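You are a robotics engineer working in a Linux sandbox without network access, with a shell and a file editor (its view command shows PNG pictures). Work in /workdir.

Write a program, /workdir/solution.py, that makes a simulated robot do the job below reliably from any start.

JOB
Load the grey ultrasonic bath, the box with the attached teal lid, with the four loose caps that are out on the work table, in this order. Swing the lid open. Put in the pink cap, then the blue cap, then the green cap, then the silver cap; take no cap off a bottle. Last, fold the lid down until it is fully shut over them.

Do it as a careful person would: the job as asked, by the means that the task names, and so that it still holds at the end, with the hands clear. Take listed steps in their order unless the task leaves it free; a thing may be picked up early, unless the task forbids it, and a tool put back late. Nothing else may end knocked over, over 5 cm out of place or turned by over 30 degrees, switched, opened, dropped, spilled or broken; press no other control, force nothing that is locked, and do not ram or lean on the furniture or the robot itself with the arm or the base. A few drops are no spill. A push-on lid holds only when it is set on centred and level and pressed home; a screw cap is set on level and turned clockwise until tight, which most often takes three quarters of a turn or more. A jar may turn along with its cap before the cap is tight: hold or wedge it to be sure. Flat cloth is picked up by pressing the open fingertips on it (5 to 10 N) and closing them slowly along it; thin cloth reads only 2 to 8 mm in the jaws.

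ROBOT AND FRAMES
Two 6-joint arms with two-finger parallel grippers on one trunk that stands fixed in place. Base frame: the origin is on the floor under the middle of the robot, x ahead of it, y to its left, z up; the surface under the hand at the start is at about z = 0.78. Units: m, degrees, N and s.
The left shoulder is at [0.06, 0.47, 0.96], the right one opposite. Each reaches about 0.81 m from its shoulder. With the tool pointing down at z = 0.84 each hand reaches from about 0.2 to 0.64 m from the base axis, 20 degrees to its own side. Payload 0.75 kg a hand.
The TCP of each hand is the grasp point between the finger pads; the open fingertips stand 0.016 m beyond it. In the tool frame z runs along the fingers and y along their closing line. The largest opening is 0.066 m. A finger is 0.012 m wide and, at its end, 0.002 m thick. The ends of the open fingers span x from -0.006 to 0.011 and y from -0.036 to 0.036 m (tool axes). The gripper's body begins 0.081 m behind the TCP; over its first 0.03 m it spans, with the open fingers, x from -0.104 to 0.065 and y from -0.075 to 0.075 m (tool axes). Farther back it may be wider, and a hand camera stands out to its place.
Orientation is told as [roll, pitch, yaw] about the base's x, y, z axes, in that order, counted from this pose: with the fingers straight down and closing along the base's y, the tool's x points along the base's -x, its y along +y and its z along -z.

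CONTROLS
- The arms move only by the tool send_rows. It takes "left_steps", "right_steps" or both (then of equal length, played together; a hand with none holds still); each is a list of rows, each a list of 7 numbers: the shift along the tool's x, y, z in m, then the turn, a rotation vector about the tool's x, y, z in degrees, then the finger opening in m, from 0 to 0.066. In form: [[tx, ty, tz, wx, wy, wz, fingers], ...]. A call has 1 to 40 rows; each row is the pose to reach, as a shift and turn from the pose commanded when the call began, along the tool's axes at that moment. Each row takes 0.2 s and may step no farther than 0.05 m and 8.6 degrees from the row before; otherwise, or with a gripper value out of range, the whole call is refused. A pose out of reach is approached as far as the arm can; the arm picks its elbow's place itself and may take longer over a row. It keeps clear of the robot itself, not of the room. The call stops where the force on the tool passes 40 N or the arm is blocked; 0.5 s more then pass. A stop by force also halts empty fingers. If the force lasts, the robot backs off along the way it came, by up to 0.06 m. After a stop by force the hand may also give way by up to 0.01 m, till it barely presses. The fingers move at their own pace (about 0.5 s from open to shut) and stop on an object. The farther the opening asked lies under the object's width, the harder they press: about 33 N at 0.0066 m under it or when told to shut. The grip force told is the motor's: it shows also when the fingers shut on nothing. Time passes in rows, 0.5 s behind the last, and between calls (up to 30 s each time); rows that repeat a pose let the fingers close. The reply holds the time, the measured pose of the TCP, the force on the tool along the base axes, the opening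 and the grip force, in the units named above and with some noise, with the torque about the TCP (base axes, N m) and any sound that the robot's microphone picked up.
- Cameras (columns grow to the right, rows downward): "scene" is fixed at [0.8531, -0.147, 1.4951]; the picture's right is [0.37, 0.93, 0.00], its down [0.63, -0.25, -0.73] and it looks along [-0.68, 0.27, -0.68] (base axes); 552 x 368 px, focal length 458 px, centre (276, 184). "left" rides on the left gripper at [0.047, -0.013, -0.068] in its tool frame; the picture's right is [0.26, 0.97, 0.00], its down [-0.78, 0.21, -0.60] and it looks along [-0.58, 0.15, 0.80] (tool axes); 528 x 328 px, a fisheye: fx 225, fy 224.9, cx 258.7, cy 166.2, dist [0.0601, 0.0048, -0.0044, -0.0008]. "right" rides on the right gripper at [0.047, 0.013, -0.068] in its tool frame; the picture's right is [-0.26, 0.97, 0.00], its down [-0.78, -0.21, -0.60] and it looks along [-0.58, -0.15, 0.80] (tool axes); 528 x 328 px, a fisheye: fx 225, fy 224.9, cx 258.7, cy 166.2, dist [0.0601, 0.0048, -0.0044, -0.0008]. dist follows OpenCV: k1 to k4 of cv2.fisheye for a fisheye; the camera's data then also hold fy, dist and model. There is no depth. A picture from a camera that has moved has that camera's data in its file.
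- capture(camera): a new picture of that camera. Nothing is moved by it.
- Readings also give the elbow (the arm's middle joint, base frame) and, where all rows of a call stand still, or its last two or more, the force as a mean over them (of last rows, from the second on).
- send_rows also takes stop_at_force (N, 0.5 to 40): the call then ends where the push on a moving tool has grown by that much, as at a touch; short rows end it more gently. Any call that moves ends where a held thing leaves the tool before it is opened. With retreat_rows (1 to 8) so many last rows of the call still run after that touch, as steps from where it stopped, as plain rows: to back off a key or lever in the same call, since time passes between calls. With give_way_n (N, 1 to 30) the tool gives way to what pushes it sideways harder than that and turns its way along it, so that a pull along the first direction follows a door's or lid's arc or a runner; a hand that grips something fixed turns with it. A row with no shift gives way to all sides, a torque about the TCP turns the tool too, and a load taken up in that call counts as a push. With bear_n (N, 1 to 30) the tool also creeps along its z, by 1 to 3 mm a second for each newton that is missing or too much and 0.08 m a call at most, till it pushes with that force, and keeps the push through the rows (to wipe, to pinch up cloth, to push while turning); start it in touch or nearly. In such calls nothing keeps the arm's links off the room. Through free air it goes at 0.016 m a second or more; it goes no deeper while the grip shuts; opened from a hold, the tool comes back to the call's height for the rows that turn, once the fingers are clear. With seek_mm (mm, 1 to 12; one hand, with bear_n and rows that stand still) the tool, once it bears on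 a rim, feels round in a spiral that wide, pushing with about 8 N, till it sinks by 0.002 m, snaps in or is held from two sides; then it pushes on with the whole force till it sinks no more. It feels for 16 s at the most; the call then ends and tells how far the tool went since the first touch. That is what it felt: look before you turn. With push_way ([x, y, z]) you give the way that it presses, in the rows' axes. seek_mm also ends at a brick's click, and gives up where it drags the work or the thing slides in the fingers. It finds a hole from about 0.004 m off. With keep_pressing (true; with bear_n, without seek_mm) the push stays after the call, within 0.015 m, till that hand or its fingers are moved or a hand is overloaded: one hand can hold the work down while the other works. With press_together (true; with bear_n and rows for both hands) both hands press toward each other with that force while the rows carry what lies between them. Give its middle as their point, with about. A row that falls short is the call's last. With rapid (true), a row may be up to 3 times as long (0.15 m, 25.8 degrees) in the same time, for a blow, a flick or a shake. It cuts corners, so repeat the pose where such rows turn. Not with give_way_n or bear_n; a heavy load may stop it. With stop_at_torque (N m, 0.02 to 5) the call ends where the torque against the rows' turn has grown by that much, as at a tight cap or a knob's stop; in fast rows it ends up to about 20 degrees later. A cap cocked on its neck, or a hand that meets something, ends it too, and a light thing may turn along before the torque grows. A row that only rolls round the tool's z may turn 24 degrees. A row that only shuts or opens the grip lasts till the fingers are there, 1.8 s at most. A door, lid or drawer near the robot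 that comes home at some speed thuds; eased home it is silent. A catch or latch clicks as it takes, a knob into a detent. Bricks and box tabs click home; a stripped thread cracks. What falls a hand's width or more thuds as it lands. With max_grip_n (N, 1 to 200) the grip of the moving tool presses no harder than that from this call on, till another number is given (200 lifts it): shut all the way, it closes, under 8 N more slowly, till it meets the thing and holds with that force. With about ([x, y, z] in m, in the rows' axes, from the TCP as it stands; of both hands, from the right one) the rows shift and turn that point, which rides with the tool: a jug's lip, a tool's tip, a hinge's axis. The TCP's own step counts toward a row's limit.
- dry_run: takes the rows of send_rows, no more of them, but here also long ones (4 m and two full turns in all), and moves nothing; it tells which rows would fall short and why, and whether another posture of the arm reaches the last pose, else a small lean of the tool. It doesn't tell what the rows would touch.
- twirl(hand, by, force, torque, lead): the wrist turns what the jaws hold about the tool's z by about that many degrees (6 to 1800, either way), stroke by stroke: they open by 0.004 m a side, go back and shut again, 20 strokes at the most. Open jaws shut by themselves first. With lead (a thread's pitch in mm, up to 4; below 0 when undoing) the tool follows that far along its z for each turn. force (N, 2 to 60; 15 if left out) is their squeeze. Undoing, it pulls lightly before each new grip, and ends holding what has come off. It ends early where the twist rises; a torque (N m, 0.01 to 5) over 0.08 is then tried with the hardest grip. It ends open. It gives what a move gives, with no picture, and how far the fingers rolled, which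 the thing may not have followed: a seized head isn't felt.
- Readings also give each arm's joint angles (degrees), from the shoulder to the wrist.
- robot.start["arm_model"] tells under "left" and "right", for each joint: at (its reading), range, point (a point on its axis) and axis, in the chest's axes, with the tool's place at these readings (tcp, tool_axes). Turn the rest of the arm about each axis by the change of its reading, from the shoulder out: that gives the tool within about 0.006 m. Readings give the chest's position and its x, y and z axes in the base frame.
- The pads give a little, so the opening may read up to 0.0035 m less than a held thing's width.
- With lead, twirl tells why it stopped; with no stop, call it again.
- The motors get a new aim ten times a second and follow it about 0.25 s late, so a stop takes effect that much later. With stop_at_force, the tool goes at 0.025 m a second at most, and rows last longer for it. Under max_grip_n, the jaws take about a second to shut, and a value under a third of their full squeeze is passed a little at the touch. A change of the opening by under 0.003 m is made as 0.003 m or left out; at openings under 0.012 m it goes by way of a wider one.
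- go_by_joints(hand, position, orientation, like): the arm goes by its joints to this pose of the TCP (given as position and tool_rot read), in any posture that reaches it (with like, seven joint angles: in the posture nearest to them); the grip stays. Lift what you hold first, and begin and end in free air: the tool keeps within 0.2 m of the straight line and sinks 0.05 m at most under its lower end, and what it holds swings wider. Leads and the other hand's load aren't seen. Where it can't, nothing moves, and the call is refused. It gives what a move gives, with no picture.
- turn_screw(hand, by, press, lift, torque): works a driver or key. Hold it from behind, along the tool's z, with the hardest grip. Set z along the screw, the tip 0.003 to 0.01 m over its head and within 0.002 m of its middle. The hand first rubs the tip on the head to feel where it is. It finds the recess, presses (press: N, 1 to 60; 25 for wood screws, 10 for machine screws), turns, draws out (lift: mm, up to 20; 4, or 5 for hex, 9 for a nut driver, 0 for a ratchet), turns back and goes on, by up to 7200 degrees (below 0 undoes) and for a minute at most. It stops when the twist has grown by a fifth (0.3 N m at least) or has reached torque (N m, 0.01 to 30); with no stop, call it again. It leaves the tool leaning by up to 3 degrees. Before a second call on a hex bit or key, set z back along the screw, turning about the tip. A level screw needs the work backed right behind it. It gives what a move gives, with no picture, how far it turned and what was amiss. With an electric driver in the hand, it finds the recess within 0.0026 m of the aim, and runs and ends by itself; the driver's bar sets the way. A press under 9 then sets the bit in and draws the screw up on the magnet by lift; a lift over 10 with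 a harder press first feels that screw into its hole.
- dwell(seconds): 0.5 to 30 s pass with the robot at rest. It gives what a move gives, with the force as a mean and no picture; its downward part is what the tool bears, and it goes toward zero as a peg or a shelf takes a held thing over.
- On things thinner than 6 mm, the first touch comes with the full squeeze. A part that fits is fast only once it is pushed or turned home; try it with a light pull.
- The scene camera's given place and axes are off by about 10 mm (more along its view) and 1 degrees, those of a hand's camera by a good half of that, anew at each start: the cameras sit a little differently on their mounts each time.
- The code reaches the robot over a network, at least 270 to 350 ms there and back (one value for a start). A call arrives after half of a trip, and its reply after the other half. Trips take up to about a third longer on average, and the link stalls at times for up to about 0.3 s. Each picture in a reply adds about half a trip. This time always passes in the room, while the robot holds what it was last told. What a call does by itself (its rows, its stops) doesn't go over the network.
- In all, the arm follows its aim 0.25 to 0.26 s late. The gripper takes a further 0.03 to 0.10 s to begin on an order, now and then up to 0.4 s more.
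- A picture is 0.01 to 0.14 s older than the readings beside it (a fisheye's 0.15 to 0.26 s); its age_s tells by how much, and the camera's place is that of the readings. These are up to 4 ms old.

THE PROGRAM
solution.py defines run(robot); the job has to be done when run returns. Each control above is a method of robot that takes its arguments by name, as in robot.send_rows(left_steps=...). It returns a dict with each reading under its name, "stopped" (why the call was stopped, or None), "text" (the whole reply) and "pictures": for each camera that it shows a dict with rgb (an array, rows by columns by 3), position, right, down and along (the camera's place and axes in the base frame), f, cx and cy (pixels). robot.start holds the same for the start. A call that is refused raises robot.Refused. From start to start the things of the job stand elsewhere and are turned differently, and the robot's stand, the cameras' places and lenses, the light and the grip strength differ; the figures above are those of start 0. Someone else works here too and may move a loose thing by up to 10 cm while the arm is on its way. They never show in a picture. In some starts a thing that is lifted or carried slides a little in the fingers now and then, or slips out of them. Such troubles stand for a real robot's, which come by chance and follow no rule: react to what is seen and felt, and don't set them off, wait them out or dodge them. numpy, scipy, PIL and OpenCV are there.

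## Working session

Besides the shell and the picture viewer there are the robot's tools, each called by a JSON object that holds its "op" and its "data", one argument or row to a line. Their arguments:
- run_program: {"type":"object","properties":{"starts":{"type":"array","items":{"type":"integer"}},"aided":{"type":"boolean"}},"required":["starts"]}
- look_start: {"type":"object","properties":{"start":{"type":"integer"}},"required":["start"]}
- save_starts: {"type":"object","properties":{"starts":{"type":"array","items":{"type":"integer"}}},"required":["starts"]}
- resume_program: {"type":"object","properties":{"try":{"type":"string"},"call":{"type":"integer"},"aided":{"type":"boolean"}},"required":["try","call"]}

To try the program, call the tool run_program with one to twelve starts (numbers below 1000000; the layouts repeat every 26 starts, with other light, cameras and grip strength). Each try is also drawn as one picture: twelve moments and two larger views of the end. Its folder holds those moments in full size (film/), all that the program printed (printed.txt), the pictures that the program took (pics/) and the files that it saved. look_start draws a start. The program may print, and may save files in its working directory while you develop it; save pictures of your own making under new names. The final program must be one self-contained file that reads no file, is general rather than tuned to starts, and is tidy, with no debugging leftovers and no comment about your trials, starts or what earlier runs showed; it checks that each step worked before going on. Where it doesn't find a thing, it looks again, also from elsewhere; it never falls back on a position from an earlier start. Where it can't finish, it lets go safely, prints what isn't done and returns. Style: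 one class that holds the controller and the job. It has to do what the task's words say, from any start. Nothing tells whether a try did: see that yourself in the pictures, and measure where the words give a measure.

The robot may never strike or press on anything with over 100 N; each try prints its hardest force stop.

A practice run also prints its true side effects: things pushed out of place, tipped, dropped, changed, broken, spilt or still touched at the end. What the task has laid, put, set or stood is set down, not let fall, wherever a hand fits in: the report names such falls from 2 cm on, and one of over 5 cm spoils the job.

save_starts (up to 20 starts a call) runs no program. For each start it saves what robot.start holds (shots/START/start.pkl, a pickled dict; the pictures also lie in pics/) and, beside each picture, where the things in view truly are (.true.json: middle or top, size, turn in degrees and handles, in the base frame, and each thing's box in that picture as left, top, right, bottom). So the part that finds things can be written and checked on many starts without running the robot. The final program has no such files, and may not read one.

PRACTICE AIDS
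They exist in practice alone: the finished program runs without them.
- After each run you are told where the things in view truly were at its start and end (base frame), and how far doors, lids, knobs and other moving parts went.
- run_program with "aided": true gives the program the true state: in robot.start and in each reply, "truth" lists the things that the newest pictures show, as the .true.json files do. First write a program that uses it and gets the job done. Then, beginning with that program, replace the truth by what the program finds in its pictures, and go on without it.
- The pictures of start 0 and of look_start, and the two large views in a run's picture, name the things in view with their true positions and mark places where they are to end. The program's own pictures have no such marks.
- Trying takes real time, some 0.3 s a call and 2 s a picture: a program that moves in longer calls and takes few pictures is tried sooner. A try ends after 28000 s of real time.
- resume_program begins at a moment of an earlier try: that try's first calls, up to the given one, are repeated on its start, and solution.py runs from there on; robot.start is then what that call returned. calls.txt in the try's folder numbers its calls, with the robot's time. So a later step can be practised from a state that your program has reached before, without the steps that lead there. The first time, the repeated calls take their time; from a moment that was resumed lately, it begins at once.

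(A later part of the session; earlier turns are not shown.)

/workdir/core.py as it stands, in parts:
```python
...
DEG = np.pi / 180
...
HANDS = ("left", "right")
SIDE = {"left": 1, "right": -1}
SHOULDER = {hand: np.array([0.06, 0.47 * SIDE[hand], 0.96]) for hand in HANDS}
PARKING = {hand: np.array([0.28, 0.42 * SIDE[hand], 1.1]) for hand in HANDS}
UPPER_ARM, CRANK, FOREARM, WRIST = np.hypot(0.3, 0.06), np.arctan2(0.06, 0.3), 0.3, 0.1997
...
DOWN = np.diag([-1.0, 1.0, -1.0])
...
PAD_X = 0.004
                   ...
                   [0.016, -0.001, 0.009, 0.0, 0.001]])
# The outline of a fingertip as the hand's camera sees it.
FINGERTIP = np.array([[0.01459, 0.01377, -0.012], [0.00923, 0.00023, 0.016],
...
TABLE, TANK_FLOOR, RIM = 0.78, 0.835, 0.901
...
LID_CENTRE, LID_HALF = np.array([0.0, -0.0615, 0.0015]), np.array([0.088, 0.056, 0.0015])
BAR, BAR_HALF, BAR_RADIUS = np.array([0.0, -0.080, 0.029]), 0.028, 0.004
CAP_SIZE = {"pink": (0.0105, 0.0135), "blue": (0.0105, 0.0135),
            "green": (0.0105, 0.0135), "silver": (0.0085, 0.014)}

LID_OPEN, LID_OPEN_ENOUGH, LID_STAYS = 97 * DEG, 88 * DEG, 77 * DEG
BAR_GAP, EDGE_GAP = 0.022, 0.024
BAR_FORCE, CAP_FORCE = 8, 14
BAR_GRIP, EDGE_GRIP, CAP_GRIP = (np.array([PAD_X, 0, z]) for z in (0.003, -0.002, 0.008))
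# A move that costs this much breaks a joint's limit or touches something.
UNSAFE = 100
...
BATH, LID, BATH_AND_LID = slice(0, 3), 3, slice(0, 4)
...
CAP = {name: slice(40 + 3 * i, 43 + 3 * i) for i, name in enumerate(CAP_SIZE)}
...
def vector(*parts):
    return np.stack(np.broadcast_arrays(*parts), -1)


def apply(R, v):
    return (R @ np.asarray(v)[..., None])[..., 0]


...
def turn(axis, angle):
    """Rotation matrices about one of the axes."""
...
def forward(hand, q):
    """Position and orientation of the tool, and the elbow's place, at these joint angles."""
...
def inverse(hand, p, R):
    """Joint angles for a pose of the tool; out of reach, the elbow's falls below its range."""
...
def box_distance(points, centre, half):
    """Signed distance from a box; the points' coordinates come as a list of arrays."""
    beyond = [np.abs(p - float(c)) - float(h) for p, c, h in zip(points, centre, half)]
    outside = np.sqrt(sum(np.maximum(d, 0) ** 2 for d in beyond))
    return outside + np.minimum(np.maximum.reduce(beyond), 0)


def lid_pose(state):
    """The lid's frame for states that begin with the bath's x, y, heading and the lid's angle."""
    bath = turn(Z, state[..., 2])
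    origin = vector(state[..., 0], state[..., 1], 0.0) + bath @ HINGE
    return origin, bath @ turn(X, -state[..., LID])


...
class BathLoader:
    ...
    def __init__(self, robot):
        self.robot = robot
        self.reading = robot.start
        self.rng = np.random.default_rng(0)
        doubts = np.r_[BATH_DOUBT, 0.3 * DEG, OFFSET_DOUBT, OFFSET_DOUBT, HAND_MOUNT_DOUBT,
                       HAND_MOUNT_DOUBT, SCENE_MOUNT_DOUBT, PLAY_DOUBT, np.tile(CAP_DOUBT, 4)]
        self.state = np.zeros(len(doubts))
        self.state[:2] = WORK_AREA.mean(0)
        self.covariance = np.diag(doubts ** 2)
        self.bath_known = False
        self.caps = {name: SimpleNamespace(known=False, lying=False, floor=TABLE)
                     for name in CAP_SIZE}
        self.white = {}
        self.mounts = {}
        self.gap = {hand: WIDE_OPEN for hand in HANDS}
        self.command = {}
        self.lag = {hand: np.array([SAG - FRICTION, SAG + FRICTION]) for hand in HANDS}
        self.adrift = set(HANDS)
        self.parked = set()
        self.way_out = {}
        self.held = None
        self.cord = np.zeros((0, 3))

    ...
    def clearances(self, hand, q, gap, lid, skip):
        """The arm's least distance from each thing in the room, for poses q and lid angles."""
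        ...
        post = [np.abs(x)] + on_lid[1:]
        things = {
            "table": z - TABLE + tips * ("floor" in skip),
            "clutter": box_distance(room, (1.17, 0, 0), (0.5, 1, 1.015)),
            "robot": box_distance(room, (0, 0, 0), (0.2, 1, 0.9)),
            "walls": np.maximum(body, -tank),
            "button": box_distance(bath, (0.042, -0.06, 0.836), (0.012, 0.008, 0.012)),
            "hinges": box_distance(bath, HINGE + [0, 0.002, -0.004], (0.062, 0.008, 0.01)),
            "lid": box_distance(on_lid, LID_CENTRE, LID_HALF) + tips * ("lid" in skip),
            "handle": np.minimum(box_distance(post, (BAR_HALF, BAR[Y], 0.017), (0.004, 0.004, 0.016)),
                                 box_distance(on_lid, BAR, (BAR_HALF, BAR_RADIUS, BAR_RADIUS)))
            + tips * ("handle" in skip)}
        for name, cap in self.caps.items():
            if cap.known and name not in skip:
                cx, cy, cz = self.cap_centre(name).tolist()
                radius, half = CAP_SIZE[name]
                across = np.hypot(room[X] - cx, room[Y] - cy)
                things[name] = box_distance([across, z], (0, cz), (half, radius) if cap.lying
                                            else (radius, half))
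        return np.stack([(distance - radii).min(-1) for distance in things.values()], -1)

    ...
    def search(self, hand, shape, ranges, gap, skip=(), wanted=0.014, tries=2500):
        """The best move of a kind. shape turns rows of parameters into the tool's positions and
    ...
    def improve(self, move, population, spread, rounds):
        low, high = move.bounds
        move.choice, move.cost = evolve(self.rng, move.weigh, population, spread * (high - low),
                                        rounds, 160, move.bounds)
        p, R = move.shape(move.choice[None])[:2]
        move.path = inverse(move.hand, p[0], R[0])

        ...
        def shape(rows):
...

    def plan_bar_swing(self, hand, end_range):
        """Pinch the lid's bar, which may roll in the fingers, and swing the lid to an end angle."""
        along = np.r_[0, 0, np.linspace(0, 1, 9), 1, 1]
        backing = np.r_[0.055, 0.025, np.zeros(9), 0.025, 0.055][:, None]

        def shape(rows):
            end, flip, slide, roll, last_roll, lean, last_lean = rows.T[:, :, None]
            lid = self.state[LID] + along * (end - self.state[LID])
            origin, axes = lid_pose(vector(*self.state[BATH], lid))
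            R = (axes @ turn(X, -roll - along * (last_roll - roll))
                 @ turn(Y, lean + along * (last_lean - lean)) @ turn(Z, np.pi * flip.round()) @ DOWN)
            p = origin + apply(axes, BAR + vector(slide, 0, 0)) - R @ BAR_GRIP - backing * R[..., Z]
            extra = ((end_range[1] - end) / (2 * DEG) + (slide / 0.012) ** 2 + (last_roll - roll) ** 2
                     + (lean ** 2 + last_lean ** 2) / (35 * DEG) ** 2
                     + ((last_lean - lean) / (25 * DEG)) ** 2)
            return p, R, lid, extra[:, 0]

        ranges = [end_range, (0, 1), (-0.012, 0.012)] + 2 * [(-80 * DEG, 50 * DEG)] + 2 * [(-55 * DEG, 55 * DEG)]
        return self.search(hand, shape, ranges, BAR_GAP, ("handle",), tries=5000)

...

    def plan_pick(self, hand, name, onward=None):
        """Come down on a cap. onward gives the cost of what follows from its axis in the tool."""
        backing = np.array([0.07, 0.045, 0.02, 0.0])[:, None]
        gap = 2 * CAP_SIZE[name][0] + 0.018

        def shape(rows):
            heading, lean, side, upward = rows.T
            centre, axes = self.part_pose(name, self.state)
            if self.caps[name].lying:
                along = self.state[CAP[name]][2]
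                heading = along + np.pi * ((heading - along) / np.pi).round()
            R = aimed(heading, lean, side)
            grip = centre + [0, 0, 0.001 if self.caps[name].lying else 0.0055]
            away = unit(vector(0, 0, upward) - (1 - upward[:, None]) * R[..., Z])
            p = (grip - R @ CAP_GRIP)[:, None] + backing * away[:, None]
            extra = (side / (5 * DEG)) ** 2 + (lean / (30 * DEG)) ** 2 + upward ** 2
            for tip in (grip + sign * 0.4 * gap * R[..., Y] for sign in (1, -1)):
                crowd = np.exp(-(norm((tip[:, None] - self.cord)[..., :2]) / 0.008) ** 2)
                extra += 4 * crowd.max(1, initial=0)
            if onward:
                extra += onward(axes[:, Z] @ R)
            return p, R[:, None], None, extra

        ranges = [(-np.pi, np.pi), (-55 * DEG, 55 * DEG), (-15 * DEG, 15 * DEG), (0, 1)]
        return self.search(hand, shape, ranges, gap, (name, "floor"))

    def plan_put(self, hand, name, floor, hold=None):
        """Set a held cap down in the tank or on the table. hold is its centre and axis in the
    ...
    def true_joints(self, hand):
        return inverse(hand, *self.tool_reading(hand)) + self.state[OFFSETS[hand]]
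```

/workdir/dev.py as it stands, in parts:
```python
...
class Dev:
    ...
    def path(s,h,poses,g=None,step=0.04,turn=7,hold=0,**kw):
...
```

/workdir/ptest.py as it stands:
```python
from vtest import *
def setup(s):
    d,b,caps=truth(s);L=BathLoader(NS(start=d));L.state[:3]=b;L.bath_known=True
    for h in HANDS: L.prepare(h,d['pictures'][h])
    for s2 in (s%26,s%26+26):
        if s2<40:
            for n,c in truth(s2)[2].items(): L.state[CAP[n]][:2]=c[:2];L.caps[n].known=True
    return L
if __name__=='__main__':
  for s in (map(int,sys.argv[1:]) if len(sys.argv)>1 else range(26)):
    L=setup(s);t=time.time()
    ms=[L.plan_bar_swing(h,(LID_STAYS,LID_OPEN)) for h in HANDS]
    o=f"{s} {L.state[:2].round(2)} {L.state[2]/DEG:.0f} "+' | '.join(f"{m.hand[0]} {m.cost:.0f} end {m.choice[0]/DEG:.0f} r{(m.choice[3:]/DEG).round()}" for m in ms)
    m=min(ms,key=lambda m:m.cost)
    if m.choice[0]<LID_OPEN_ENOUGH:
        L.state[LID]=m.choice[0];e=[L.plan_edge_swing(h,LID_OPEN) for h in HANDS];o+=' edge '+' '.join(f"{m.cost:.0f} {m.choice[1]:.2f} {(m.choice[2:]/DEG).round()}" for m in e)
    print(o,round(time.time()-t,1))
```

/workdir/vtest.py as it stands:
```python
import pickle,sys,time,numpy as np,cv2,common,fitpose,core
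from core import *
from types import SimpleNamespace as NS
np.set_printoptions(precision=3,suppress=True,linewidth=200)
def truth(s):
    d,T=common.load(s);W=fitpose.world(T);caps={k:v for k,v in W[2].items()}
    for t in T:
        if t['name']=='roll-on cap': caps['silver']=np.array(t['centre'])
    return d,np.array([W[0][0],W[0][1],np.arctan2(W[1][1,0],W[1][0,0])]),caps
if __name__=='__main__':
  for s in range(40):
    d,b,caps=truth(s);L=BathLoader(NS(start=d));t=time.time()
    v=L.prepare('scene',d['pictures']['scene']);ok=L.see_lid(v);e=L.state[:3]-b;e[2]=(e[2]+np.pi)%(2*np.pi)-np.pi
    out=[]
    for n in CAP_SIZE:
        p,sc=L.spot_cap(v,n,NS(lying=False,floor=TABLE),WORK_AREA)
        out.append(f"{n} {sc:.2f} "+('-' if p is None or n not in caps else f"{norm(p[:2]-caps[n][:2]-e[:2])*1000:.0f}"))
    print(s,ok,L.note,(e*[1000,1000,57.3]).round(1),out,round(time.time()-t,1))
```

```bash
cd /workdir; python3 - <<'EOF'
s=open('core.py').read()
s=s.replace("2 * [(-80 * DEG, 50 * DEG)] + 2 * [(-55 * DEG, 55 * DEG)]","2 * [(-85 * DEG, 50 * DEG)] + 2 * [(-75 * DEG, 75 * DEG)]")
s=s.replace('''            "handle": np.minimum(box_distance(post, (BAR_HALF, BAR[Y], 0.017), (0.004, 0.004, 0.016)),
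                                 box_distance(on_lid, BAR, (BAR_HALF, BAR_RADIUS, BAR_RADIUS)))
            + tips * ("handle" in skip)}''','''            "posts": box_distance(post, (BAR_HALF, BAR[Y], 0.017), (BAR_RADIUS, BAR_RADIUS, 0.012)),
            "bar": box_distance(on_lid, BAR, (BAR_HALF, BAR_RADIUS, BAR_RADIUS)) + tips * ("bar" in skip)}''').replace('("handle",)','("bar",)')
open('core.py','w').write(s)
EOF
python3 ptest.py 5 10 24 24 18 21; cat > /tmp/a.py <<'EOF'
import sys;sys.path.insert(0,'/workdir')
from ptest import *
L=setup(24)
for end in [60,65,70,74,78]:
  for h in HANDS:
    m=L.plan_bar_swing(h,(end*DEG,end*DEG+1e-6));L.improve(m,m.choice[None],0.05,8)
    lid=m.shape(m.choice[None])[2]
    print(end,h,round(m.cost,1),m.choice[1:3],(m.choice[3:]/DEG).round(),(m.path[-3]/DEG).round(),(m.path[:,2].min()/DEG).round(),(L.clearances(h,m.path[None],BAR_GAP,lid,('bar',)).min(1)[0,:8]*1000).round())
EOF
python3 /tmp/a.py; sed -n 1,5p core.py; grep -c "def " core.py; grep "def " core.py | sort | uniq -d
```

```text
5 [0.45 0.04] -78 l 11 end 95 r[  1. -18. -34. -62.] | r 157 end 77 r[-31. -82.  21.  73.] 0.8
10 [0.51 0.04] -116 l 1221 end 77 r[-47. -85. -31. -58.] | r 15 end 92 r[11. -5. 52. 70.] 0.6
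24 [0.55 0.04] -84 l 145 end 77 r[-22. -85. -42. -56.] | r 1222 end 77 r[-58. -85.  51.  70.] edge 1 -0.09 [-59.  -5.  -4.] 6 0.10 [ 66.  -5. -26.] 1.4
24 [0.55 0.04] -84 l 145 end 77 r[-22. -85. -42. -56.] | r 1222 end 77 r[-58. -85.  51.  70.] edge 1 -0.09 [-59.  -5.  -4.] 6 0.10 [ 66.  -5. -26.] 1.3
18 [0.45 0.01] -121 l 1189 end 77 r[-45. -85. -32. -58.] | r 5 end 97 r[ -9. -38.  24.  39.] 0.6
21 [ 0.5  -0.03] -138 l 1484 end 77 r[-50. -85. -13. -27.] | r 4 end 97 r[-50. -53.  25.  25.] 0.6
60 left 116.2 [0.451 0.003] [-36. -85. -14. -28.] [-37.  49.  34.  -5.  61.  54.] 34.0 [132.  59. 200.  15.  74.  59.  -1.  11.]
60 right 1145.0 [0.807 0.012] [-40. -85.  38.  57.] [ 33.  69.   7.  46.  63. -82.] 7.0 [132.  37. 145.  14.  70.  60.  -1.  -2.]
65 left 119.1 [0.439 0.001] [-55. -85. -20. -35.] [-34.  50.  32. -17.  61.  60.] 32.0 [129.  49. 167.  13.  74.  61.  -1.   7.]
65 right 1162.1 [0.448 0.012] [-64. -85.  49.  60.] [ 32.  73.   1.  50.  68. 101.] 1.0 [ 98.  19. 139.  -0.  46.  64.  -5.  -1.]
70 left 125.1 [ 0.349 -0.002] [-53. -85. -17. -43.] [-30.  53.  30. -29.  63.  65.] 30.0 [132.  38. 169.  14.  75.  61.  -1.   4.]
70 right 1182.2 [0.403 0.012] [-56. -85.  51.  65.] [ 30.  76.  -3.  56.  71. 103.] -3.0 [108.  15. 134.   3.  56.  63.  -5.  -1.]
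74 left 131.2 [ 0.225 -0.005] [-52. -85. -24. -49.] [-28.  54.  29. -39.  63.  69.] 29.0 [132.  24. 171.  13.  77.  61.  -1.   1.]
74 right 1199.1 [0.373 0.012] [-62. -85.  50.  68.] [ 30.  79.  -7.  60.  72. 106.] -7.0 [100.   7. 130.   1.  48.  64.  -5.  -1.]
78 left 138.9 [ 0.151 -0.012] [-59. -85. -19. -55.] [-25.  56.  30. -47.  64.  72.] 30.0 [122.  10. 155.  12.  78.  62.  -1.  -2.]
78 right 1216.4 [0.189 0.012] [-67. -85.  51.  73.] [ 29.  82. -10.  65.  73. 108.] -10.0 [ 94.  -4. 126.  -1.  43.  65.  -5.  -1.]
"""Load the four loose caps into the ultrasonic bath, then shut its lid.

The joint readings and the camera mounts are several millimetres and degrees off, so a Kalman
filter estimates these errors together with the places of the bath, its lid and the caps, from
outlines in the pictures. Every move is searched against a model of the hand and of the things
69
        def shape(rows):
```

```bash
cd /workdir; python3 - <<'EOF'
s=open('core.py').read()
s=s.replace("def plan_bar_swing(self, hand, end_range):","def plan_bar_swing(self, hand, end_range, gap, depth):")
s=s.replace("- R @ BAR_GRIP - backing","- R @ [PAD_X, 0, depth] - backing").replace('self.search(hand, shape, ranges, BAR_GAP, ("bar",)','self.search(hand, shape, ranges, gap, ("bar",)')
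s=s.replace('''BAR_GAP, EDGE_GAP = 0.022, 0.024
''','''EDGE_GAP = 0.024
# Ways to take the bar, as the opening and its place along the fingers: roomy, and for far reach.
BAR_HOLDS = ((0.024, 0.003), (0.015, 0.008))
''').replace("BAR_GRIP, EDGE_GRIP, CAP_GRIP = (np.array([PAD_X, 0, z]) for z in (0.003, -0.002, 0.008))","EDGE_GRIP, CAP_GRIP = np.array([PAD_X, 0, -0.002]), np.array([PAD_X, 0, 0.008])")
open('core.py','w').write(s)
EOF
cat > /tmp/a.py <<'EOF'
import sys;sys.path.insert(0,'/workdir')
from ptest import *
L=setup(24)
for hold in [(0.015,0.008),(0.013,0.009)]:
 for end in [70,74,78]:
  for h in ['left']:
    m=L.plan_bar_swing(h,(end*DEG,end*DEG+1e-6),*hold);L.improve(m,m.choice[None],0.05,8)
    lid=m.shape(m.choice[None])[2]
    print(hold,end,h,round(m.cost,1),m.choice[1:3],(m.choice[3:]/DEG).round(),(m.path[-3]/DEG).round(),(m.path[:,2].min()/DEG).round(),(L.clearances(h,m.path[None],hold[0],lid,('bar',)).min(1)[0,:8]*1000).round())
EOF
python3 /tmp/a.py
```

```text
(0.015, 0.008) 70 left 121.7 [0.229 0.004] [-50. -84. -25. -45.] [-30.  52.  31. -32.  62.  66.] 31.0 [137.  39. 172.  18.  80.  66.  -1.   6.]
(0.015, 0.008) 74 left 130.6 [ 0.596 -0.009] [-33. -85. -26. -47.] [ -27.   52.   34.  -37.   63. -111.] 34.0 [138.  25. 204.  19.  84.  64.  -1.   0.]
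(0.015, 0.008) 78 left 133.8 [ 0.251 -0.01 ] [ -6. -85. -37. -55.] [-25.  55.  31. -48.  64.  72.] 31.0 [140.  13. 198.  19.  85.  63.  -1.   0.]
(0.013, 0.009) 70 left 121.4 [0.342 0.005] [-63. -85. -21. -45.] [-30.  51.  33. -33.  60.  68.] 33.0 [117.  40. 139.  18.  78.  68.  -1.   6.]
(0.013, 0.009) 74 left 127.0 [0.417 0.003] [-23. -85. -32. -50.] [-28.  54.  29. -40.  63.  69.] 29.0 [139.  26. 197.  18.  82.  65.  -1.   4.]
(0.013, 0.009) 78 left 133.0 [ 0.349 -0.009] [-44. -85. -27. -56.] [-25.  54.  32. -50.  63.  74.] 32.0 [139.  12. 182.  20.  86.  66.  -1.   0.]
```

```bash
cd /workdir; cat > /tmp/a.py <<'EOF'
import sys;sys.path.insert(0,'/workdir')
from ptest import *
L=setup(24);rng=np.random.default_rng(0);h='left'
for end in [66,70,74,78,85]:
  for depth in [0.004,0.009]:
    n=400000;flip=rng.integers(0,2,n);slide=rng.uniform(-0.03,0.03,n);roll=rng.uniform(-95,20,n)*DEG;lean=rng.uniform(-88,0,n)*DEG
    o,ax=lid_pose(np.r_[L.state[:3],end*DEG]);R=ax@turn(X,-roll)@turn(Y,lean)@turn(Z,np.pi*flip)@DOWN
    p=o+(BAR+vector(slide,0,0))@ax.T-R@[PAD_X,0,depth];q=inverse(h,p,R)
    ok=np.nonzero((q>LOWEST-[0,0,3*DEG,0,0,0]).all(1)&(q<HIGHEST).all(1))[0][:15000]
    if not len(ok): print(end,'none');continue
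    c=np.concatenate([L.clearances(h,q[k][:,None],0.013,np.full((len(k),1),end*DEG),('bar',))[:,0] for k in np.array_split(ok,50)])
    sc=np.minimum(c[:,[1,6]].min(1),c[:,7]+0.002)
    for i in np.argsort(-sc)[[0,5,20]]:
        k=ok[i];print(end,depth,len(ok),flip[k],round(slide[k],3),round(roll[k]/DEG),round(lean[k]/DEG),(q[k]/DEG).round(),(c[i,[1,6,7]]*1000).round(1))
EOF
python3 /tmp/a.py
```

```text
66 0.004 15000 0 -0.025 -10 -78 [-19.  61.  37. -85.  74.  40.] [3.3 8.  1.7]
66 0.004 15000 0 -0.027 -10 -78 [-19.  61.  38. -86.  74.  40.] [2.7 8.1 1.7]
66 0.004 15000 0 -0.019 -11 -78 [-20.  63.  34. -85.  73.  39.] [1.9 8.  2.1]
66 0.009 15000 0 -0.01 -13 -81 [-20.  59.  41. -88.  70.  45.] [4.  4.7 2.2]
66 0.009 15000 0 -0.025 -11 -79 [-19.  60.  39. -86.  74.  42.] [3.3 8.2 1.7]
66 0.009 15000 1 -0.019 -1 -82 [ -20.   57.   48.  -91.   71. -140.] [2.6 2.6 3.4]
70 0.004 15000 0 -0.029 -17 -82 [-19.  58.  44. -89.  71.  48.] [1.3 1.2 0.6]
70 0.004 15000 0 -0.014 -17 -82 [-20.  60.  40. -89.  69.  46.] [0.5 0.9 1.2]
70 0.004 15000 0 -0.025 -67 -55 [-23.  56.  29. -50.  71.  66.] [ 2.5  0.1 -1.2]
70 0.009 15000 0 -0.03 -70 -50 [-24.  55.  28. -44.  73.  64.] [15.   1.9 -0.4]
70 0.009 15000 0 -0.03 -71 -49 [-24.  55.  27. -43.  73.  64.] [17.4  1.9 -0.7]
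70 0.009 15000 0 -0.028 -67 -56 [-23.  53.  34. -52.  70.  68.] [4.1 0.9 0.5]
74 0.004 15000 1 -0.024 -14 -88 [ -20.   55.   53.  -97.   67. -130.] [0.8 0.6 0.9]
74 0.004 15000 1 -0.027 -27 -88 [ -20.   55.   54.  -97.   67. -117.] [4.1 0.2 0.2]
74 0.004 15000 1 -0.029 -28 -86 [ -19.   55.   52.  -95.   67. -118.] [ 2.2 -0.3 -1.5]
74 0.009 15000 1 -0.026 -14 -88 [ -19.   55.   54.  -97.   67. -130.] [0.8 0.6 0.9]
74 0.009 15000 1 -0.023 -29 -87 [ -20.   55.   53.  -96.   67. -116.] [ 2.4  0.2 -0.9]
74 0.009 15000 1 -0.029 -95 -25 [ -33.   51.   28.   -7.   70. -124.] [47.7 -0.2 -1.7]
78 0.004 15000 1 -0.03 -88 -42 [ -26.   53.   29.  -33.   68. -114.] [24.8 -0.4 -1.9]
78 0.004 15000 1 -0.027 -88 -46 [ -26.   52.   33.  -37.   65. -111.] [20.7 -0.4 -1.2]
78 0.004 15000 0 -0.018 -89 -47 [-27.  55.  27. -37.  66.  67.] [25.  -0.5 -1.2]
78 0.009 15000 0 -0.027 -88 -45 [-26.  52.  30. -35.  67.  67.] [31.  -0.3 -2.1]
78 0.009 15000 1 -0.016 -88 -47 [ -26.   53.   32.  -38.   65. -111.] [21.9 -0.4 -0.5]
78 0.009 15000 0 -0.022 -88 -54 [-24.  50.  40. -48.  60.  78.] [18.6 -0.5  0.1]
85 0.004 15000 0 -0.029 -88 -57 [-22.  58.  26. -51.  68.  71.] [ 1.8 -0.6 -2.6]
85 0.004 15000 0 -0.028 -89 -57 [-23.  58.  26. -50.  68.  71.] [ 3.5 -0.7 -1.1]
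85 0.004 15000 0 -0.03 -90 -60 [-22.  55.  34. -56.  64.  78.] [-0.6 -0.7 -2.8]
85 0.009 15000 0 -0.029 -88 -56 [-22.  58.  25. -50.  69.  70.] [ 5.1 -0.5 -1.7]
85 0.009 15000 0 -0.02 -88 -59 [-22.  59.  26. -54.  67.  72.] [ 1.  -0.6  1. ]
85 0.009 15000 0 -0.021 -89 -59 [-22.  57.  29. -53.  66.  74.] [ 2.9 -0.7  1.2]
```

```bash
cd /workdir; python3 - <<'EOF'
s=open('core.py').read()
a=s.index("    def plan_bar_swing(");b=s.index("    def plan_pick(")
s=s[:a]+'''    def plan_leg(self, hand, hold, end):
        """Pinch the lid by its bar or its edge, swing it to an angle and back away from it.
        The tool may roll round the bar and lean about its closing line on the way."""
        point, reach, rolls = LID_HOLDS[hold]
        along = np.r_[0, 0, np.linspace(0, 1, 9), 1, 1]
        backing = np.r_[0.055, 0.025, np.zeros(9), 0.025, 0.055][:, None]

        def shape(rows):
            flip, slide, roll, last_roll, lean, last_lean = rows.T[:, :, None]
            lid = self.state[LID] + along * (end - self.state[LID])
            origin, axes = lid_pose(vector(*self.state[BATH], lid))
            R = (axes @ turn(X, -roll - along * (last_roll - roll))
                 @ turn(Y, lean + along * (last_lean - lean)) @ turn(Z, np.pi * flip.round()) @ DOWN)
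            p = origin + apply(axes, point + vector(slide, 0, 0)) - R @ LID_GRIP - backing * R[..., Z]
            extra = ((slide / reach) ** 2 + (last_roll - roll) ** 2 + ((last_lean - lean) / (25 * DEG)) ** 2
                     + (lean ** 2 + last_lean ** 2) / (35 * DEG if hold == "bar" else 80 * DEG) ** 2)
            return p, R, lid, extra[:, 0]

        ranges = [(0, 1), (-reach, reach), rolls, rolls] + 2 * [(-90 * DEG, 90 * DEG)]
        move = self.search(hand, shape, ranges, LID_GAP, (hold,), tries=6000)
        move.hold, move.end = hold, end
        return move

    def plan_swing(self, end):
        """The legs that bring the lid to an angle: one hand's, or, where the raised bar is out of
        reach, a leg at the bar and one at the edge, with a handover between them."""
        start = self.state[LID]
        holds = list(LID_HOLDS) if min(start, end) > LID_STAYS else ["bar"]
        options = [[self.plan_leg(hand, hold, end)] for hand in HANDS for hold in holds]
        if min(legs[0].cost for legs in options) > HANDOVER_COST and abs(end - start) > 70 * DEG:
            first, second = ("bar", "edge") if end > start else ("edge", "bar")
            for middle in HANDOVER_ANGLES:
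                for hand in HANDS:
                    self.state[LID] = middle
                    last = self.plan_leg(OTHER[hand], second, end)
                    self.state[LID] = start
                    options.append([self.plan_leg(hand, first, middle), last])
        costs = [sum(leg.cost for leg in legs) if len(legs) == 1
                 else max(leg.cost for leg in legs) + HANDOVER_COST for legs in options]
        self.note = [([(l.hand, l.hold, round(l.end / DEG), round(l.cost, 1), l.choice[1].round(3), (l.choice[2:] / DEG).round()) for l in legs]) for legs, c in zip(options, costs) if c < 60]
        if min(costs) >= UNSAFE:
            raise RuntimeError("no safe way to swing the lid")
        return options[np.argmin(costs)]

'''+s[b:]
a=s.index("LID_OPEN, LID_OPEN_ENOUGH");b=s.index("# A move that costs")
s=s[:a]+'''LID_OPEN, LID_OPEN_ENOUGH, LID_STAYS, LID_SHUT = 97 * DEG, 88 * DEG, 68 * DEG, 2 * DEG
LID_GAP, LID_FORCE, CAP_FORCE = 0.024, 8, 14
LID_GRIP, CAP_GRIP = np.array([PAD_X, 0, 0.004]), np.array([PAD_X, 0, 0.008])
# Where the lid can be pinched: the place, how far along the hinge from it, and the tool's rolls.
LID_HOLDS = {"bar": (BAR, 0.012, (-80 * DEG, 50 * DEG)),
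             "edge": (np.array([0, -0.107, 0.0015]), 0.078, (-98 * DEG, -82 * DEG))}
HANDOVER_ANGLES, HANDOVER_COST = (30 * DEG, 45 * DEG), 8
'''+s[b:]
s=s.replace('''SIDE = {"left": 1, "right": -1}
''','''SIDE = {"left": 1, "right": -1}
OTHER = {"left": "right", "right": "left"}
''').replace('''            "lid": box_distance(on_lid, LID_CENTRE, LID_HALF) + tips * ("lid" in skip),''','''            "lid": box_distance(on_lid, LID_CENTRE, LID_HALF),''')
s=s.replace('''        return np.stack([(distance - radii).min(-1) for distance''','''        if OTHER[hand] not in self.parked:
            tool, axes, _ = forward(OTHER[hand], self.true_joints(OTHER[hand]))
            things["other hand"] = np.minimum.reduce([
                box_distance(np.moveaxis(((points - tool) @ axes).astype(np.float32), -1, 0), *box)
                for box in HAND_BOXES])
        return np.stack([(distance - radii).min(-1) for distance''')
s=s.replace('''# The outline of a fingertip''','''# Boxes round the fingertips, the fingers and the body of a hand: centre and half size.
HAND_BOXES = (((0, 0, -0.002), (0.017, 0.022, 0.018)), ((0, 0, -0.045), (0.028, 0.036, 0.03)),
              ((-0.022, 0, -0.16), (0.092, 0.078, 0.09)))
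# The outline of a fingertip''')
open('core.py','w').write(s)
t=open('ptest.py').read()
t=t[:t.index("if __name__")].replace("    return L","    L.parked=set(HANDS)\n    return L")+'''if __name__=='__main__':
  for s in (map(int,sys.argv[1:]) if len(sys.argv)>1 else range(26)):
    L=setup(s);t=time.time();legs=L.plan_swing(LID_OPEN)
    print(s,L.state[:2].round(2),round(L.state[2]/DEG),[(l.hand,l.hold,round(l.end/DEG)) for l in legs],round(time.time()-t,1))
    for n in L.note: print('    ',' + '.join(' '.join(map(str,l)) for l in n))
'''
open('ptest.py','w').write(t)
EOF
python3 ptest.py 24 10 5 18 21 19 1 17
```

```text
24 [0.55 0.04] -84 [('right', 'bar', 30), ('left', 'edge', 97)] 3.6
     right bar 30 6.3 -0.001 [-45. -64.  22.  30.] + left edge 97 2.9 -0.065 [-88. -94. -55. -56.]
10 [0.51 0.04] -116 [('left', 'bar', 30), ('right', 'edge', 97)] 3.8
     right bar 97 13.9 0.008 [ 2. -3. 47. 74.]
     left bar 30 1.7 -0.001 [-63. -65.   0.   1.] + right edge 97 1.6 0.046 [-90. -90.  37.  41.]
     left bar 45 3.6 -0.002 [-60. -70.   3.  -2.] + right edge 97 1.6 0.016 [-90. -92.  45.  48.]
5 [0.45 0.04] -78 [('right', 'bar', 30), ('left', 'edge', 97)] 5.4
     left bar 97 10.6 -0.0 [ 16. -16. -40. -64.]
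     left bar 30 1.5 -0.001 [ -1.  -3. -20. -30.] + right edge 97 3.6 0.066 [-90. -91.  73.  80.]
     right bar 30 1.7 -0.0 [-64. -65.   0.   1.] + left edge 97 1.2 -0.009 [-89. -91. -33. -34.]
     left bar 45 1.9 -0.001 [-61. -63.  -1.  -8.] + right edge 97 3.6 0.067 [-88. -92.  71.  79.]
     right bar 45 4.8 -0.001 [-31. -62.  18.  28.] + left edge 97 1.1 -0.012 [-90. -90. -32. -34.]
18 [0.45 0.01] -121 [('right', 'bar', 97)] 0.6
     right bar 97 5.1 -0.002 [  7. -11.  43.  52.]
21 [ 0.5  -0.03] -138 [('right', 'bar', 97)] 0.6
     right bar 97 3.5 -0.0 [-35. -40.  23.  26.]
19 [ 0.4  -0.06] -113 [('right', 'bar', 97)] 0.7
     right bar 97 3.7 -0.002 [  2. -11.  33.  45.]
1 [0.41 0.04] -130 [('right', 'bar', 97)] 0.6
     right bar 97 1.7 -0.002 [ 1.  2. 25. 33.]
17 [ 0.48 -0.04] -26 [('left', 'bar', 97)] 0.6
     left bar 97 1.6 0.0 [  3.  -1. -31. -26.]
```

```bash
cd /workdir; python3 - <<'EOF'
s=open('core.py').read()
s=s.replace('''            extra = ((slide / reach) ** 2 + (last_roll - roll) ** 2 + ((last_lean - lean) / (25 * DEG)) ** 2
                     + (lean ** 2 + last_lean ** 2) / (35 * DEG if hold == "bar" else 80 * DEG) ** 2)
''','''            extra = (last_roll - roll) ** 2 + ((last_lean - lean) / (25 * DEG)) ** 2
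            if hold == "bar":
                extra += (slide / reach) ** 2 + (lean ** 2 + last_lean ** 2) / (35 * DEG) ** 2
            else:
                extra += ((np.abs(slide) - reach) / 0.025) ** 2 + (lean ** 2 + last_lean ** 2) / 2
''')
s=s.replace('''                    self.state[LID] = middle
                    last = self.plan_leg(OTHER[hand], second, end)
                    self.state[LID] = start
                    options.append([self.plan_leg(hand, first, middle), last])
''','''                    leg = self.plan_leg(hand, first, middle)
                    self.state[LID], self.stance[hand] = middle, leg.path[-3]
                    options.append([leg, self.plan_leg(OTHER[hand], second, end)])
                    self.state[LID], self.stance[hand] = start, None
''')
s=s.replace('''        if OTHER[hand] not in self.parked:
            tool, axes, _ = forward(OTHER[hand], self.true_joints(OTHER[hand]))
''','''        if self.stance[OTHER[hand]] is not None:
            tool, axes, _ = forward(OTHER[hand], self.stance[OTHER[hand]])
''').replace("        self.parked = set()\n","        self.stance = dict.fromkeys(HANDS)\n")
open('core.py','w').write(s)
EOF
python3 ptest.py 24 10 5; cat > ptest2.py <<'EOF'
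from ptest import *
def onward_of(L,h,name):
    return None
if __name__=='__main__':
  for s in (map(int,sys.argv[1:]) if len(sys.argv)>1 else range(26)):
    L=setup(s);t=time.time();L.state[LID]=95*DEG;o=f"{s} {L.state[:2].round(2)} {L.state[2]/DEG:.0f}"
    for n in CAP_SIZE:
        if not L.caps[n].known: o+=f' | {n} ?';continue
        r=[]
        for h in HANDS:
            put=L.plan_put(h,n,TANK_FLOOR);pick_=L.plan_pick(h,n)
            r.append((put.cost+pick_.cost,h,put,pick_))
        c,h,put,pk=min(r,key=lambda r:r[0])
        o+=f" | {n[0]} {h[0]} {pk.cost:.0f}+{put.cost:.0f} l{pk.choice[1]/DEG:.0f}/{put.choice[4]/DEG:.0f} s{put.choice[5]/DEG:.0f} {(put.choice[:3]*1000).round().astype(int)}"
        L.caps[n].floor=TANK_FLOOR;L.state[CAP[n]][:2]=L.state[:2]+turn(Z,L.state[2])[:2,:2]@put.choice[:2]
    print(o,round(time.time()-t,1),flush=True)
EOF
python3 ptest2.py
```

```text
24 [0.55 0.04] -84 [('right', 'bar', 30), ('left', 'edge', 97)] 3.7
     right bar 30 6.2 -0.002 [-50. -63.  20.  29.] + left edge 97 2.1 -0.078 [-88. -94. -53. -54.]
10 [0.51 0.04] -116 [('left', 'bar', 45), ('right', 'edge', 97)] 3.8
     right bar 97 13.9 0.008 [ 2. -3. 47. 74.]
     left bar 45 3.5 0.0 [-38. -69.  -1.  -7.] + right edge 97 1.5 0.078 [-92. -89.  43.  44.]
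5 [0.45 0.04] -78 [('left', 'bar', 97)] 6.2
     left bar 97 10.6 -0.0 [ 16. -16. -40. -64.]
     left bar 30 1.5 -0.001 [ -7.  -8. -17. -26.] + right edge 97 2.6 0.078 [-91. -91.  70.  77.]
     right bar 30 1.7 -0.0 [-62. -65.   0.   0.] + left edge 97 2.8 -0.077 [-90. -90. -82. -73.]
     left bar 45 2.4 -0.0 [-46. -61.  -2.  -9.] + right edge 97 2.7 0.078 [-93. -93.  76.  76.]
     right bar 45 4.8 -0.001 [-32. -62.  18.  28.] + left edge 97 1.9 -0.078 [-89. -90. -60. -55.]
0 [0.43 0.02] -12 | p l 0+8 l-0/13 s17 [11  3  6] | b r 0+5 l8/21 s-11 [-38  21   2] | g l 0+8 l0/-5 s1 [-29 -17   6] | s r 0+14 l0/19 s13 [40 22 11] 6.6
1 [0.41 0.04] -130 | p l 0+4 l-0/21 s-10 [-18  20   3] | b r 0+9 l6/1 s-11 [15 -9  8] | g l 0+12 l-8/3 s-15 [-42 -12   8] | s l 6+11 l-48/23 s4 [44 15 10] 6.3
2 [ 0.49 -0.01] 176 | p l 0+5 l-11/17 s-12 [-15  16   6] | b r 0+122 l-0/-15 s-7 [ 39 -17   3] | g l 0+8 l-11/20 s-4 [25 21  6] | s l 8+15 l-54/23 s-18 [-49  14  10] 4.9
3 [ 0.46 -0.03] -4 | p l 0+126 l11/16 s16 [-45 -22   3] | b r 0+2 l-0/17 s4 [27 17  5] | g r 7+2 l-55/20 s0 [-24  19   1] | s r 0+13 l-0/2 s10 [  1 -12  11] 5.7
4 [0.41 0.05] -171 | p l 0+1 l-16/19 s7 [28 18  1] | b r 0+21 l0/-14 s-18 [-16  -8   4] | g l 0+8 l-11/19 s-7 [-31  19   8] | s l 3+8 l-39/-6 s2 [ 34 -19   5] 6.4
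5 [0.45 0.04] -78 | p l 0+2 l-0/19 s5 [20 18  3] | b r 0+4 l-11/24 s-10 [-32  20   5] | g l 0+8 l0/2 s8 [-16 -12   5] | s l 1+11 l25/2 s12 [ 35 -13   9] 6.0
6 [0.4  0.01] -10 | p l 0+7 l1/13 s15 [-5  8  5] | b r 0+9 l-0/19 s14 [37 21  7] | g l 0+11 l8/-4 s15 [ 41 -19   4] | s r 0+11 l0/21 s-7 [-39  18  10] 6.5
7 [0.43 0.  ] 137 | p l 0+4 l-0/18 s-11 [13 19  4] | b r 0+16 l7/-10 s8 [-25 -13   8] | g l 0+6 l-8/21 s-14 [-38  21   4] | s l 4+8 l-49/-4 s-3 [ 29 -18   7] 6.0
8 [ 0.35 -0.  ] -162 | p l 0+3 l0/22 s10 [33 20  1] | b r 0+6 l-0/23 s-14 [-37  18   8] | g l 0+11 l-0/3 s15 [ 42 -15   6] | s r 0+8 l3/1 s-9 [-16 -12   4] 7.8
9 [0.37 0.  ] -24 | p l 0+4 l0/17 s10 [-15  18   5] | b r 0+9 l-0/20 s15 [35  7 10] | g l 0+8 l0/-3 s0 [-22 -16   7] | s r 0+16 l0/21 s-17 [-47  11   8] 7.5
10 [0.51 0.04] -116 | p l 0+6 l-0/17 s2 [16 18  9] | b r 0+123 l-11/-41 s10 [-32 -20   2] | g l 0+5 l-0/23 s-5 [-34  21   6] | s r 0+21 l0/2 s-21 [ 18 -16  11] 5.2
11 [0.43 0.05] -174 | p l 0+2 l-11/18 s7 [24 17  2] | b r 0+122 l0/-15 s-14 [ 16 -18   2] | g l 0+4 l-11/16 s-9 [-33  15   7] | s l 3+21 l-37/-9 s22 [52 18  9] 5.9
12 [0.5  0.02] 110 | p l 0+7 l-14/12 s-17 [2 7 5] | b l 11+11 l-53/5 s-27 [-49 -11   5] | g l 0+15 l8/-4 s-11 [ 25 -16  11] | s l 2+24 l-38/-5 s-18 [-15 -22   6] 5.5
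13 [0.45 0.02] 135 | p l 0+3 l0/15 s-12 [-33  14   4] | b r 0+139 l0/46 s30 [-52 -21   8] | g l 0+4 l-13/16 s-8 [10 15  2] | s l 2+9 l-39/-5 s-5 [ 25 -19   7] 6.3
14 [ 0.37 -0.05] -3 | p l 0+13 l0/-11 s6 [-19 -18   5] | b r 0+3 l-11/17 s9 [26 17  6] | g r 14+2 l-55/19 s-2 [-24  18   2] | s r 0+8 l-11/-4 s7 [ 36 -16   4] 7.3
15 [0.51 0.03] -174 | p l 0+2 l5/18 s-3 [19 18  4] | b r 0+126 l-0/49 s-12 [ 45 -22   2] | g l 0+3 l2/19 s-11 [-30  18   5] | s l 7+16 l-55/4 s-15 [ -1 -11  10] 5.3
16 [ 0.4  -0.03] -8 | p l 0+11 l3/-5 s9 [-20 -20  10] | b r 0+2 l0/16 s4 [25 16  1] | g l 0+17 l15/4 s26 [ 39 -18  11] | s r 0+4 l-0/19 s-5 [-29  18   7] 7.0
17 [ 0.48 -0.04] -26 | p l 0+124 l11/-33 s-9 [-20  -7   6] | b r 0+4 l0/17 s6 [28 17  1] | g r 2+7 l-41/23 s-5 [-35  22   5] | s r 0+35 l0/10 s25 [-1 22 11] 5.6
18 [0.45 0.01] -121 | p l 0+3 l-10/20 s-5 [13 19  2] | b r 0+8 l8/17 s-21 [-45  10   5] | g r 5+12 l-55/-0 s-14 [ -2 -14   8] | s r 0+13 l-0/0 s-6 [ 32 -12  10] 6.2
19 [ 0.4  -0.06] -113 | p l 0+2 l0/18 s-2 [-26  18   4] | b r 0+2 l3/15 s6 [28 14  2] | g l 0+14 l0/6 s11 [-10 -10   8] | s r 0+9 l-11/-5 s10 [ 39 -18   3] 6.9
20 [0.42 0.09] -180 | p l 0+2 l0/21 s9 [30 19  1] | b r 0+129 l0/-26 s-18 [ 27 -20   7] | g l 0+4 l9/17 s-3 [-23  17   8] | s l 2+8 l40/-5 s0 [-18 -19   5] 5.7
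21 [ 0.5  -0.03] -138 | p l 0+9 l-11/-33 s-1 [26 14  3] | b r 0+7 l0/22 s-21 [-47  14   1] | g r 1+12 l28/-5 s-12 [ 14 -18   3] | s r 0+14 l0/17 s-17 [-11  17  12] 5.9
22 [ 0.41 -0.05] 173 | p l 0+3 l0/18 s-2 [-10  18   4] | b r 0+6 l0/-1 s4 [ 31 -11   7] | g l 0+11 l-0/19 s0 [30 19  9] | s r 0+8 l5/-2 s-9 [-39 -14   3] 7.1
23 [ 0.43 -0.04] 170 | p l 0+3 l-0/19 s-9 [-16  16   4] | b r 0+8 l21/-4 s-1 [ 26 -14   8] | g l 0+7 l0/20 s-4 [27 22  7] | s r 0+12 l19/-9 s-10 [-42 -15   9] 5.2
24 [0.55 0.04] -84 | p l 0+4 l1/21 s5 [-17  19   6] | b l 2+6 l-35/22 s15 [32 16  5] | g l 0+16 l0/4 s14 [-18 -15   7] | s r 0+122 l-0/41 s-7 [ 26 -21   1] 3.8
25 [0.4  0.02] -44 | p l 0+5 l-0/15 s10 [30 11  9] | b r 0+6 l-0/14 s6 [-13  12   5] | g l 0+9 l11/-6 s2 [-24 -21   5] | s r 0+17 l0/10 s22 [-51  19  11] 5.5
```

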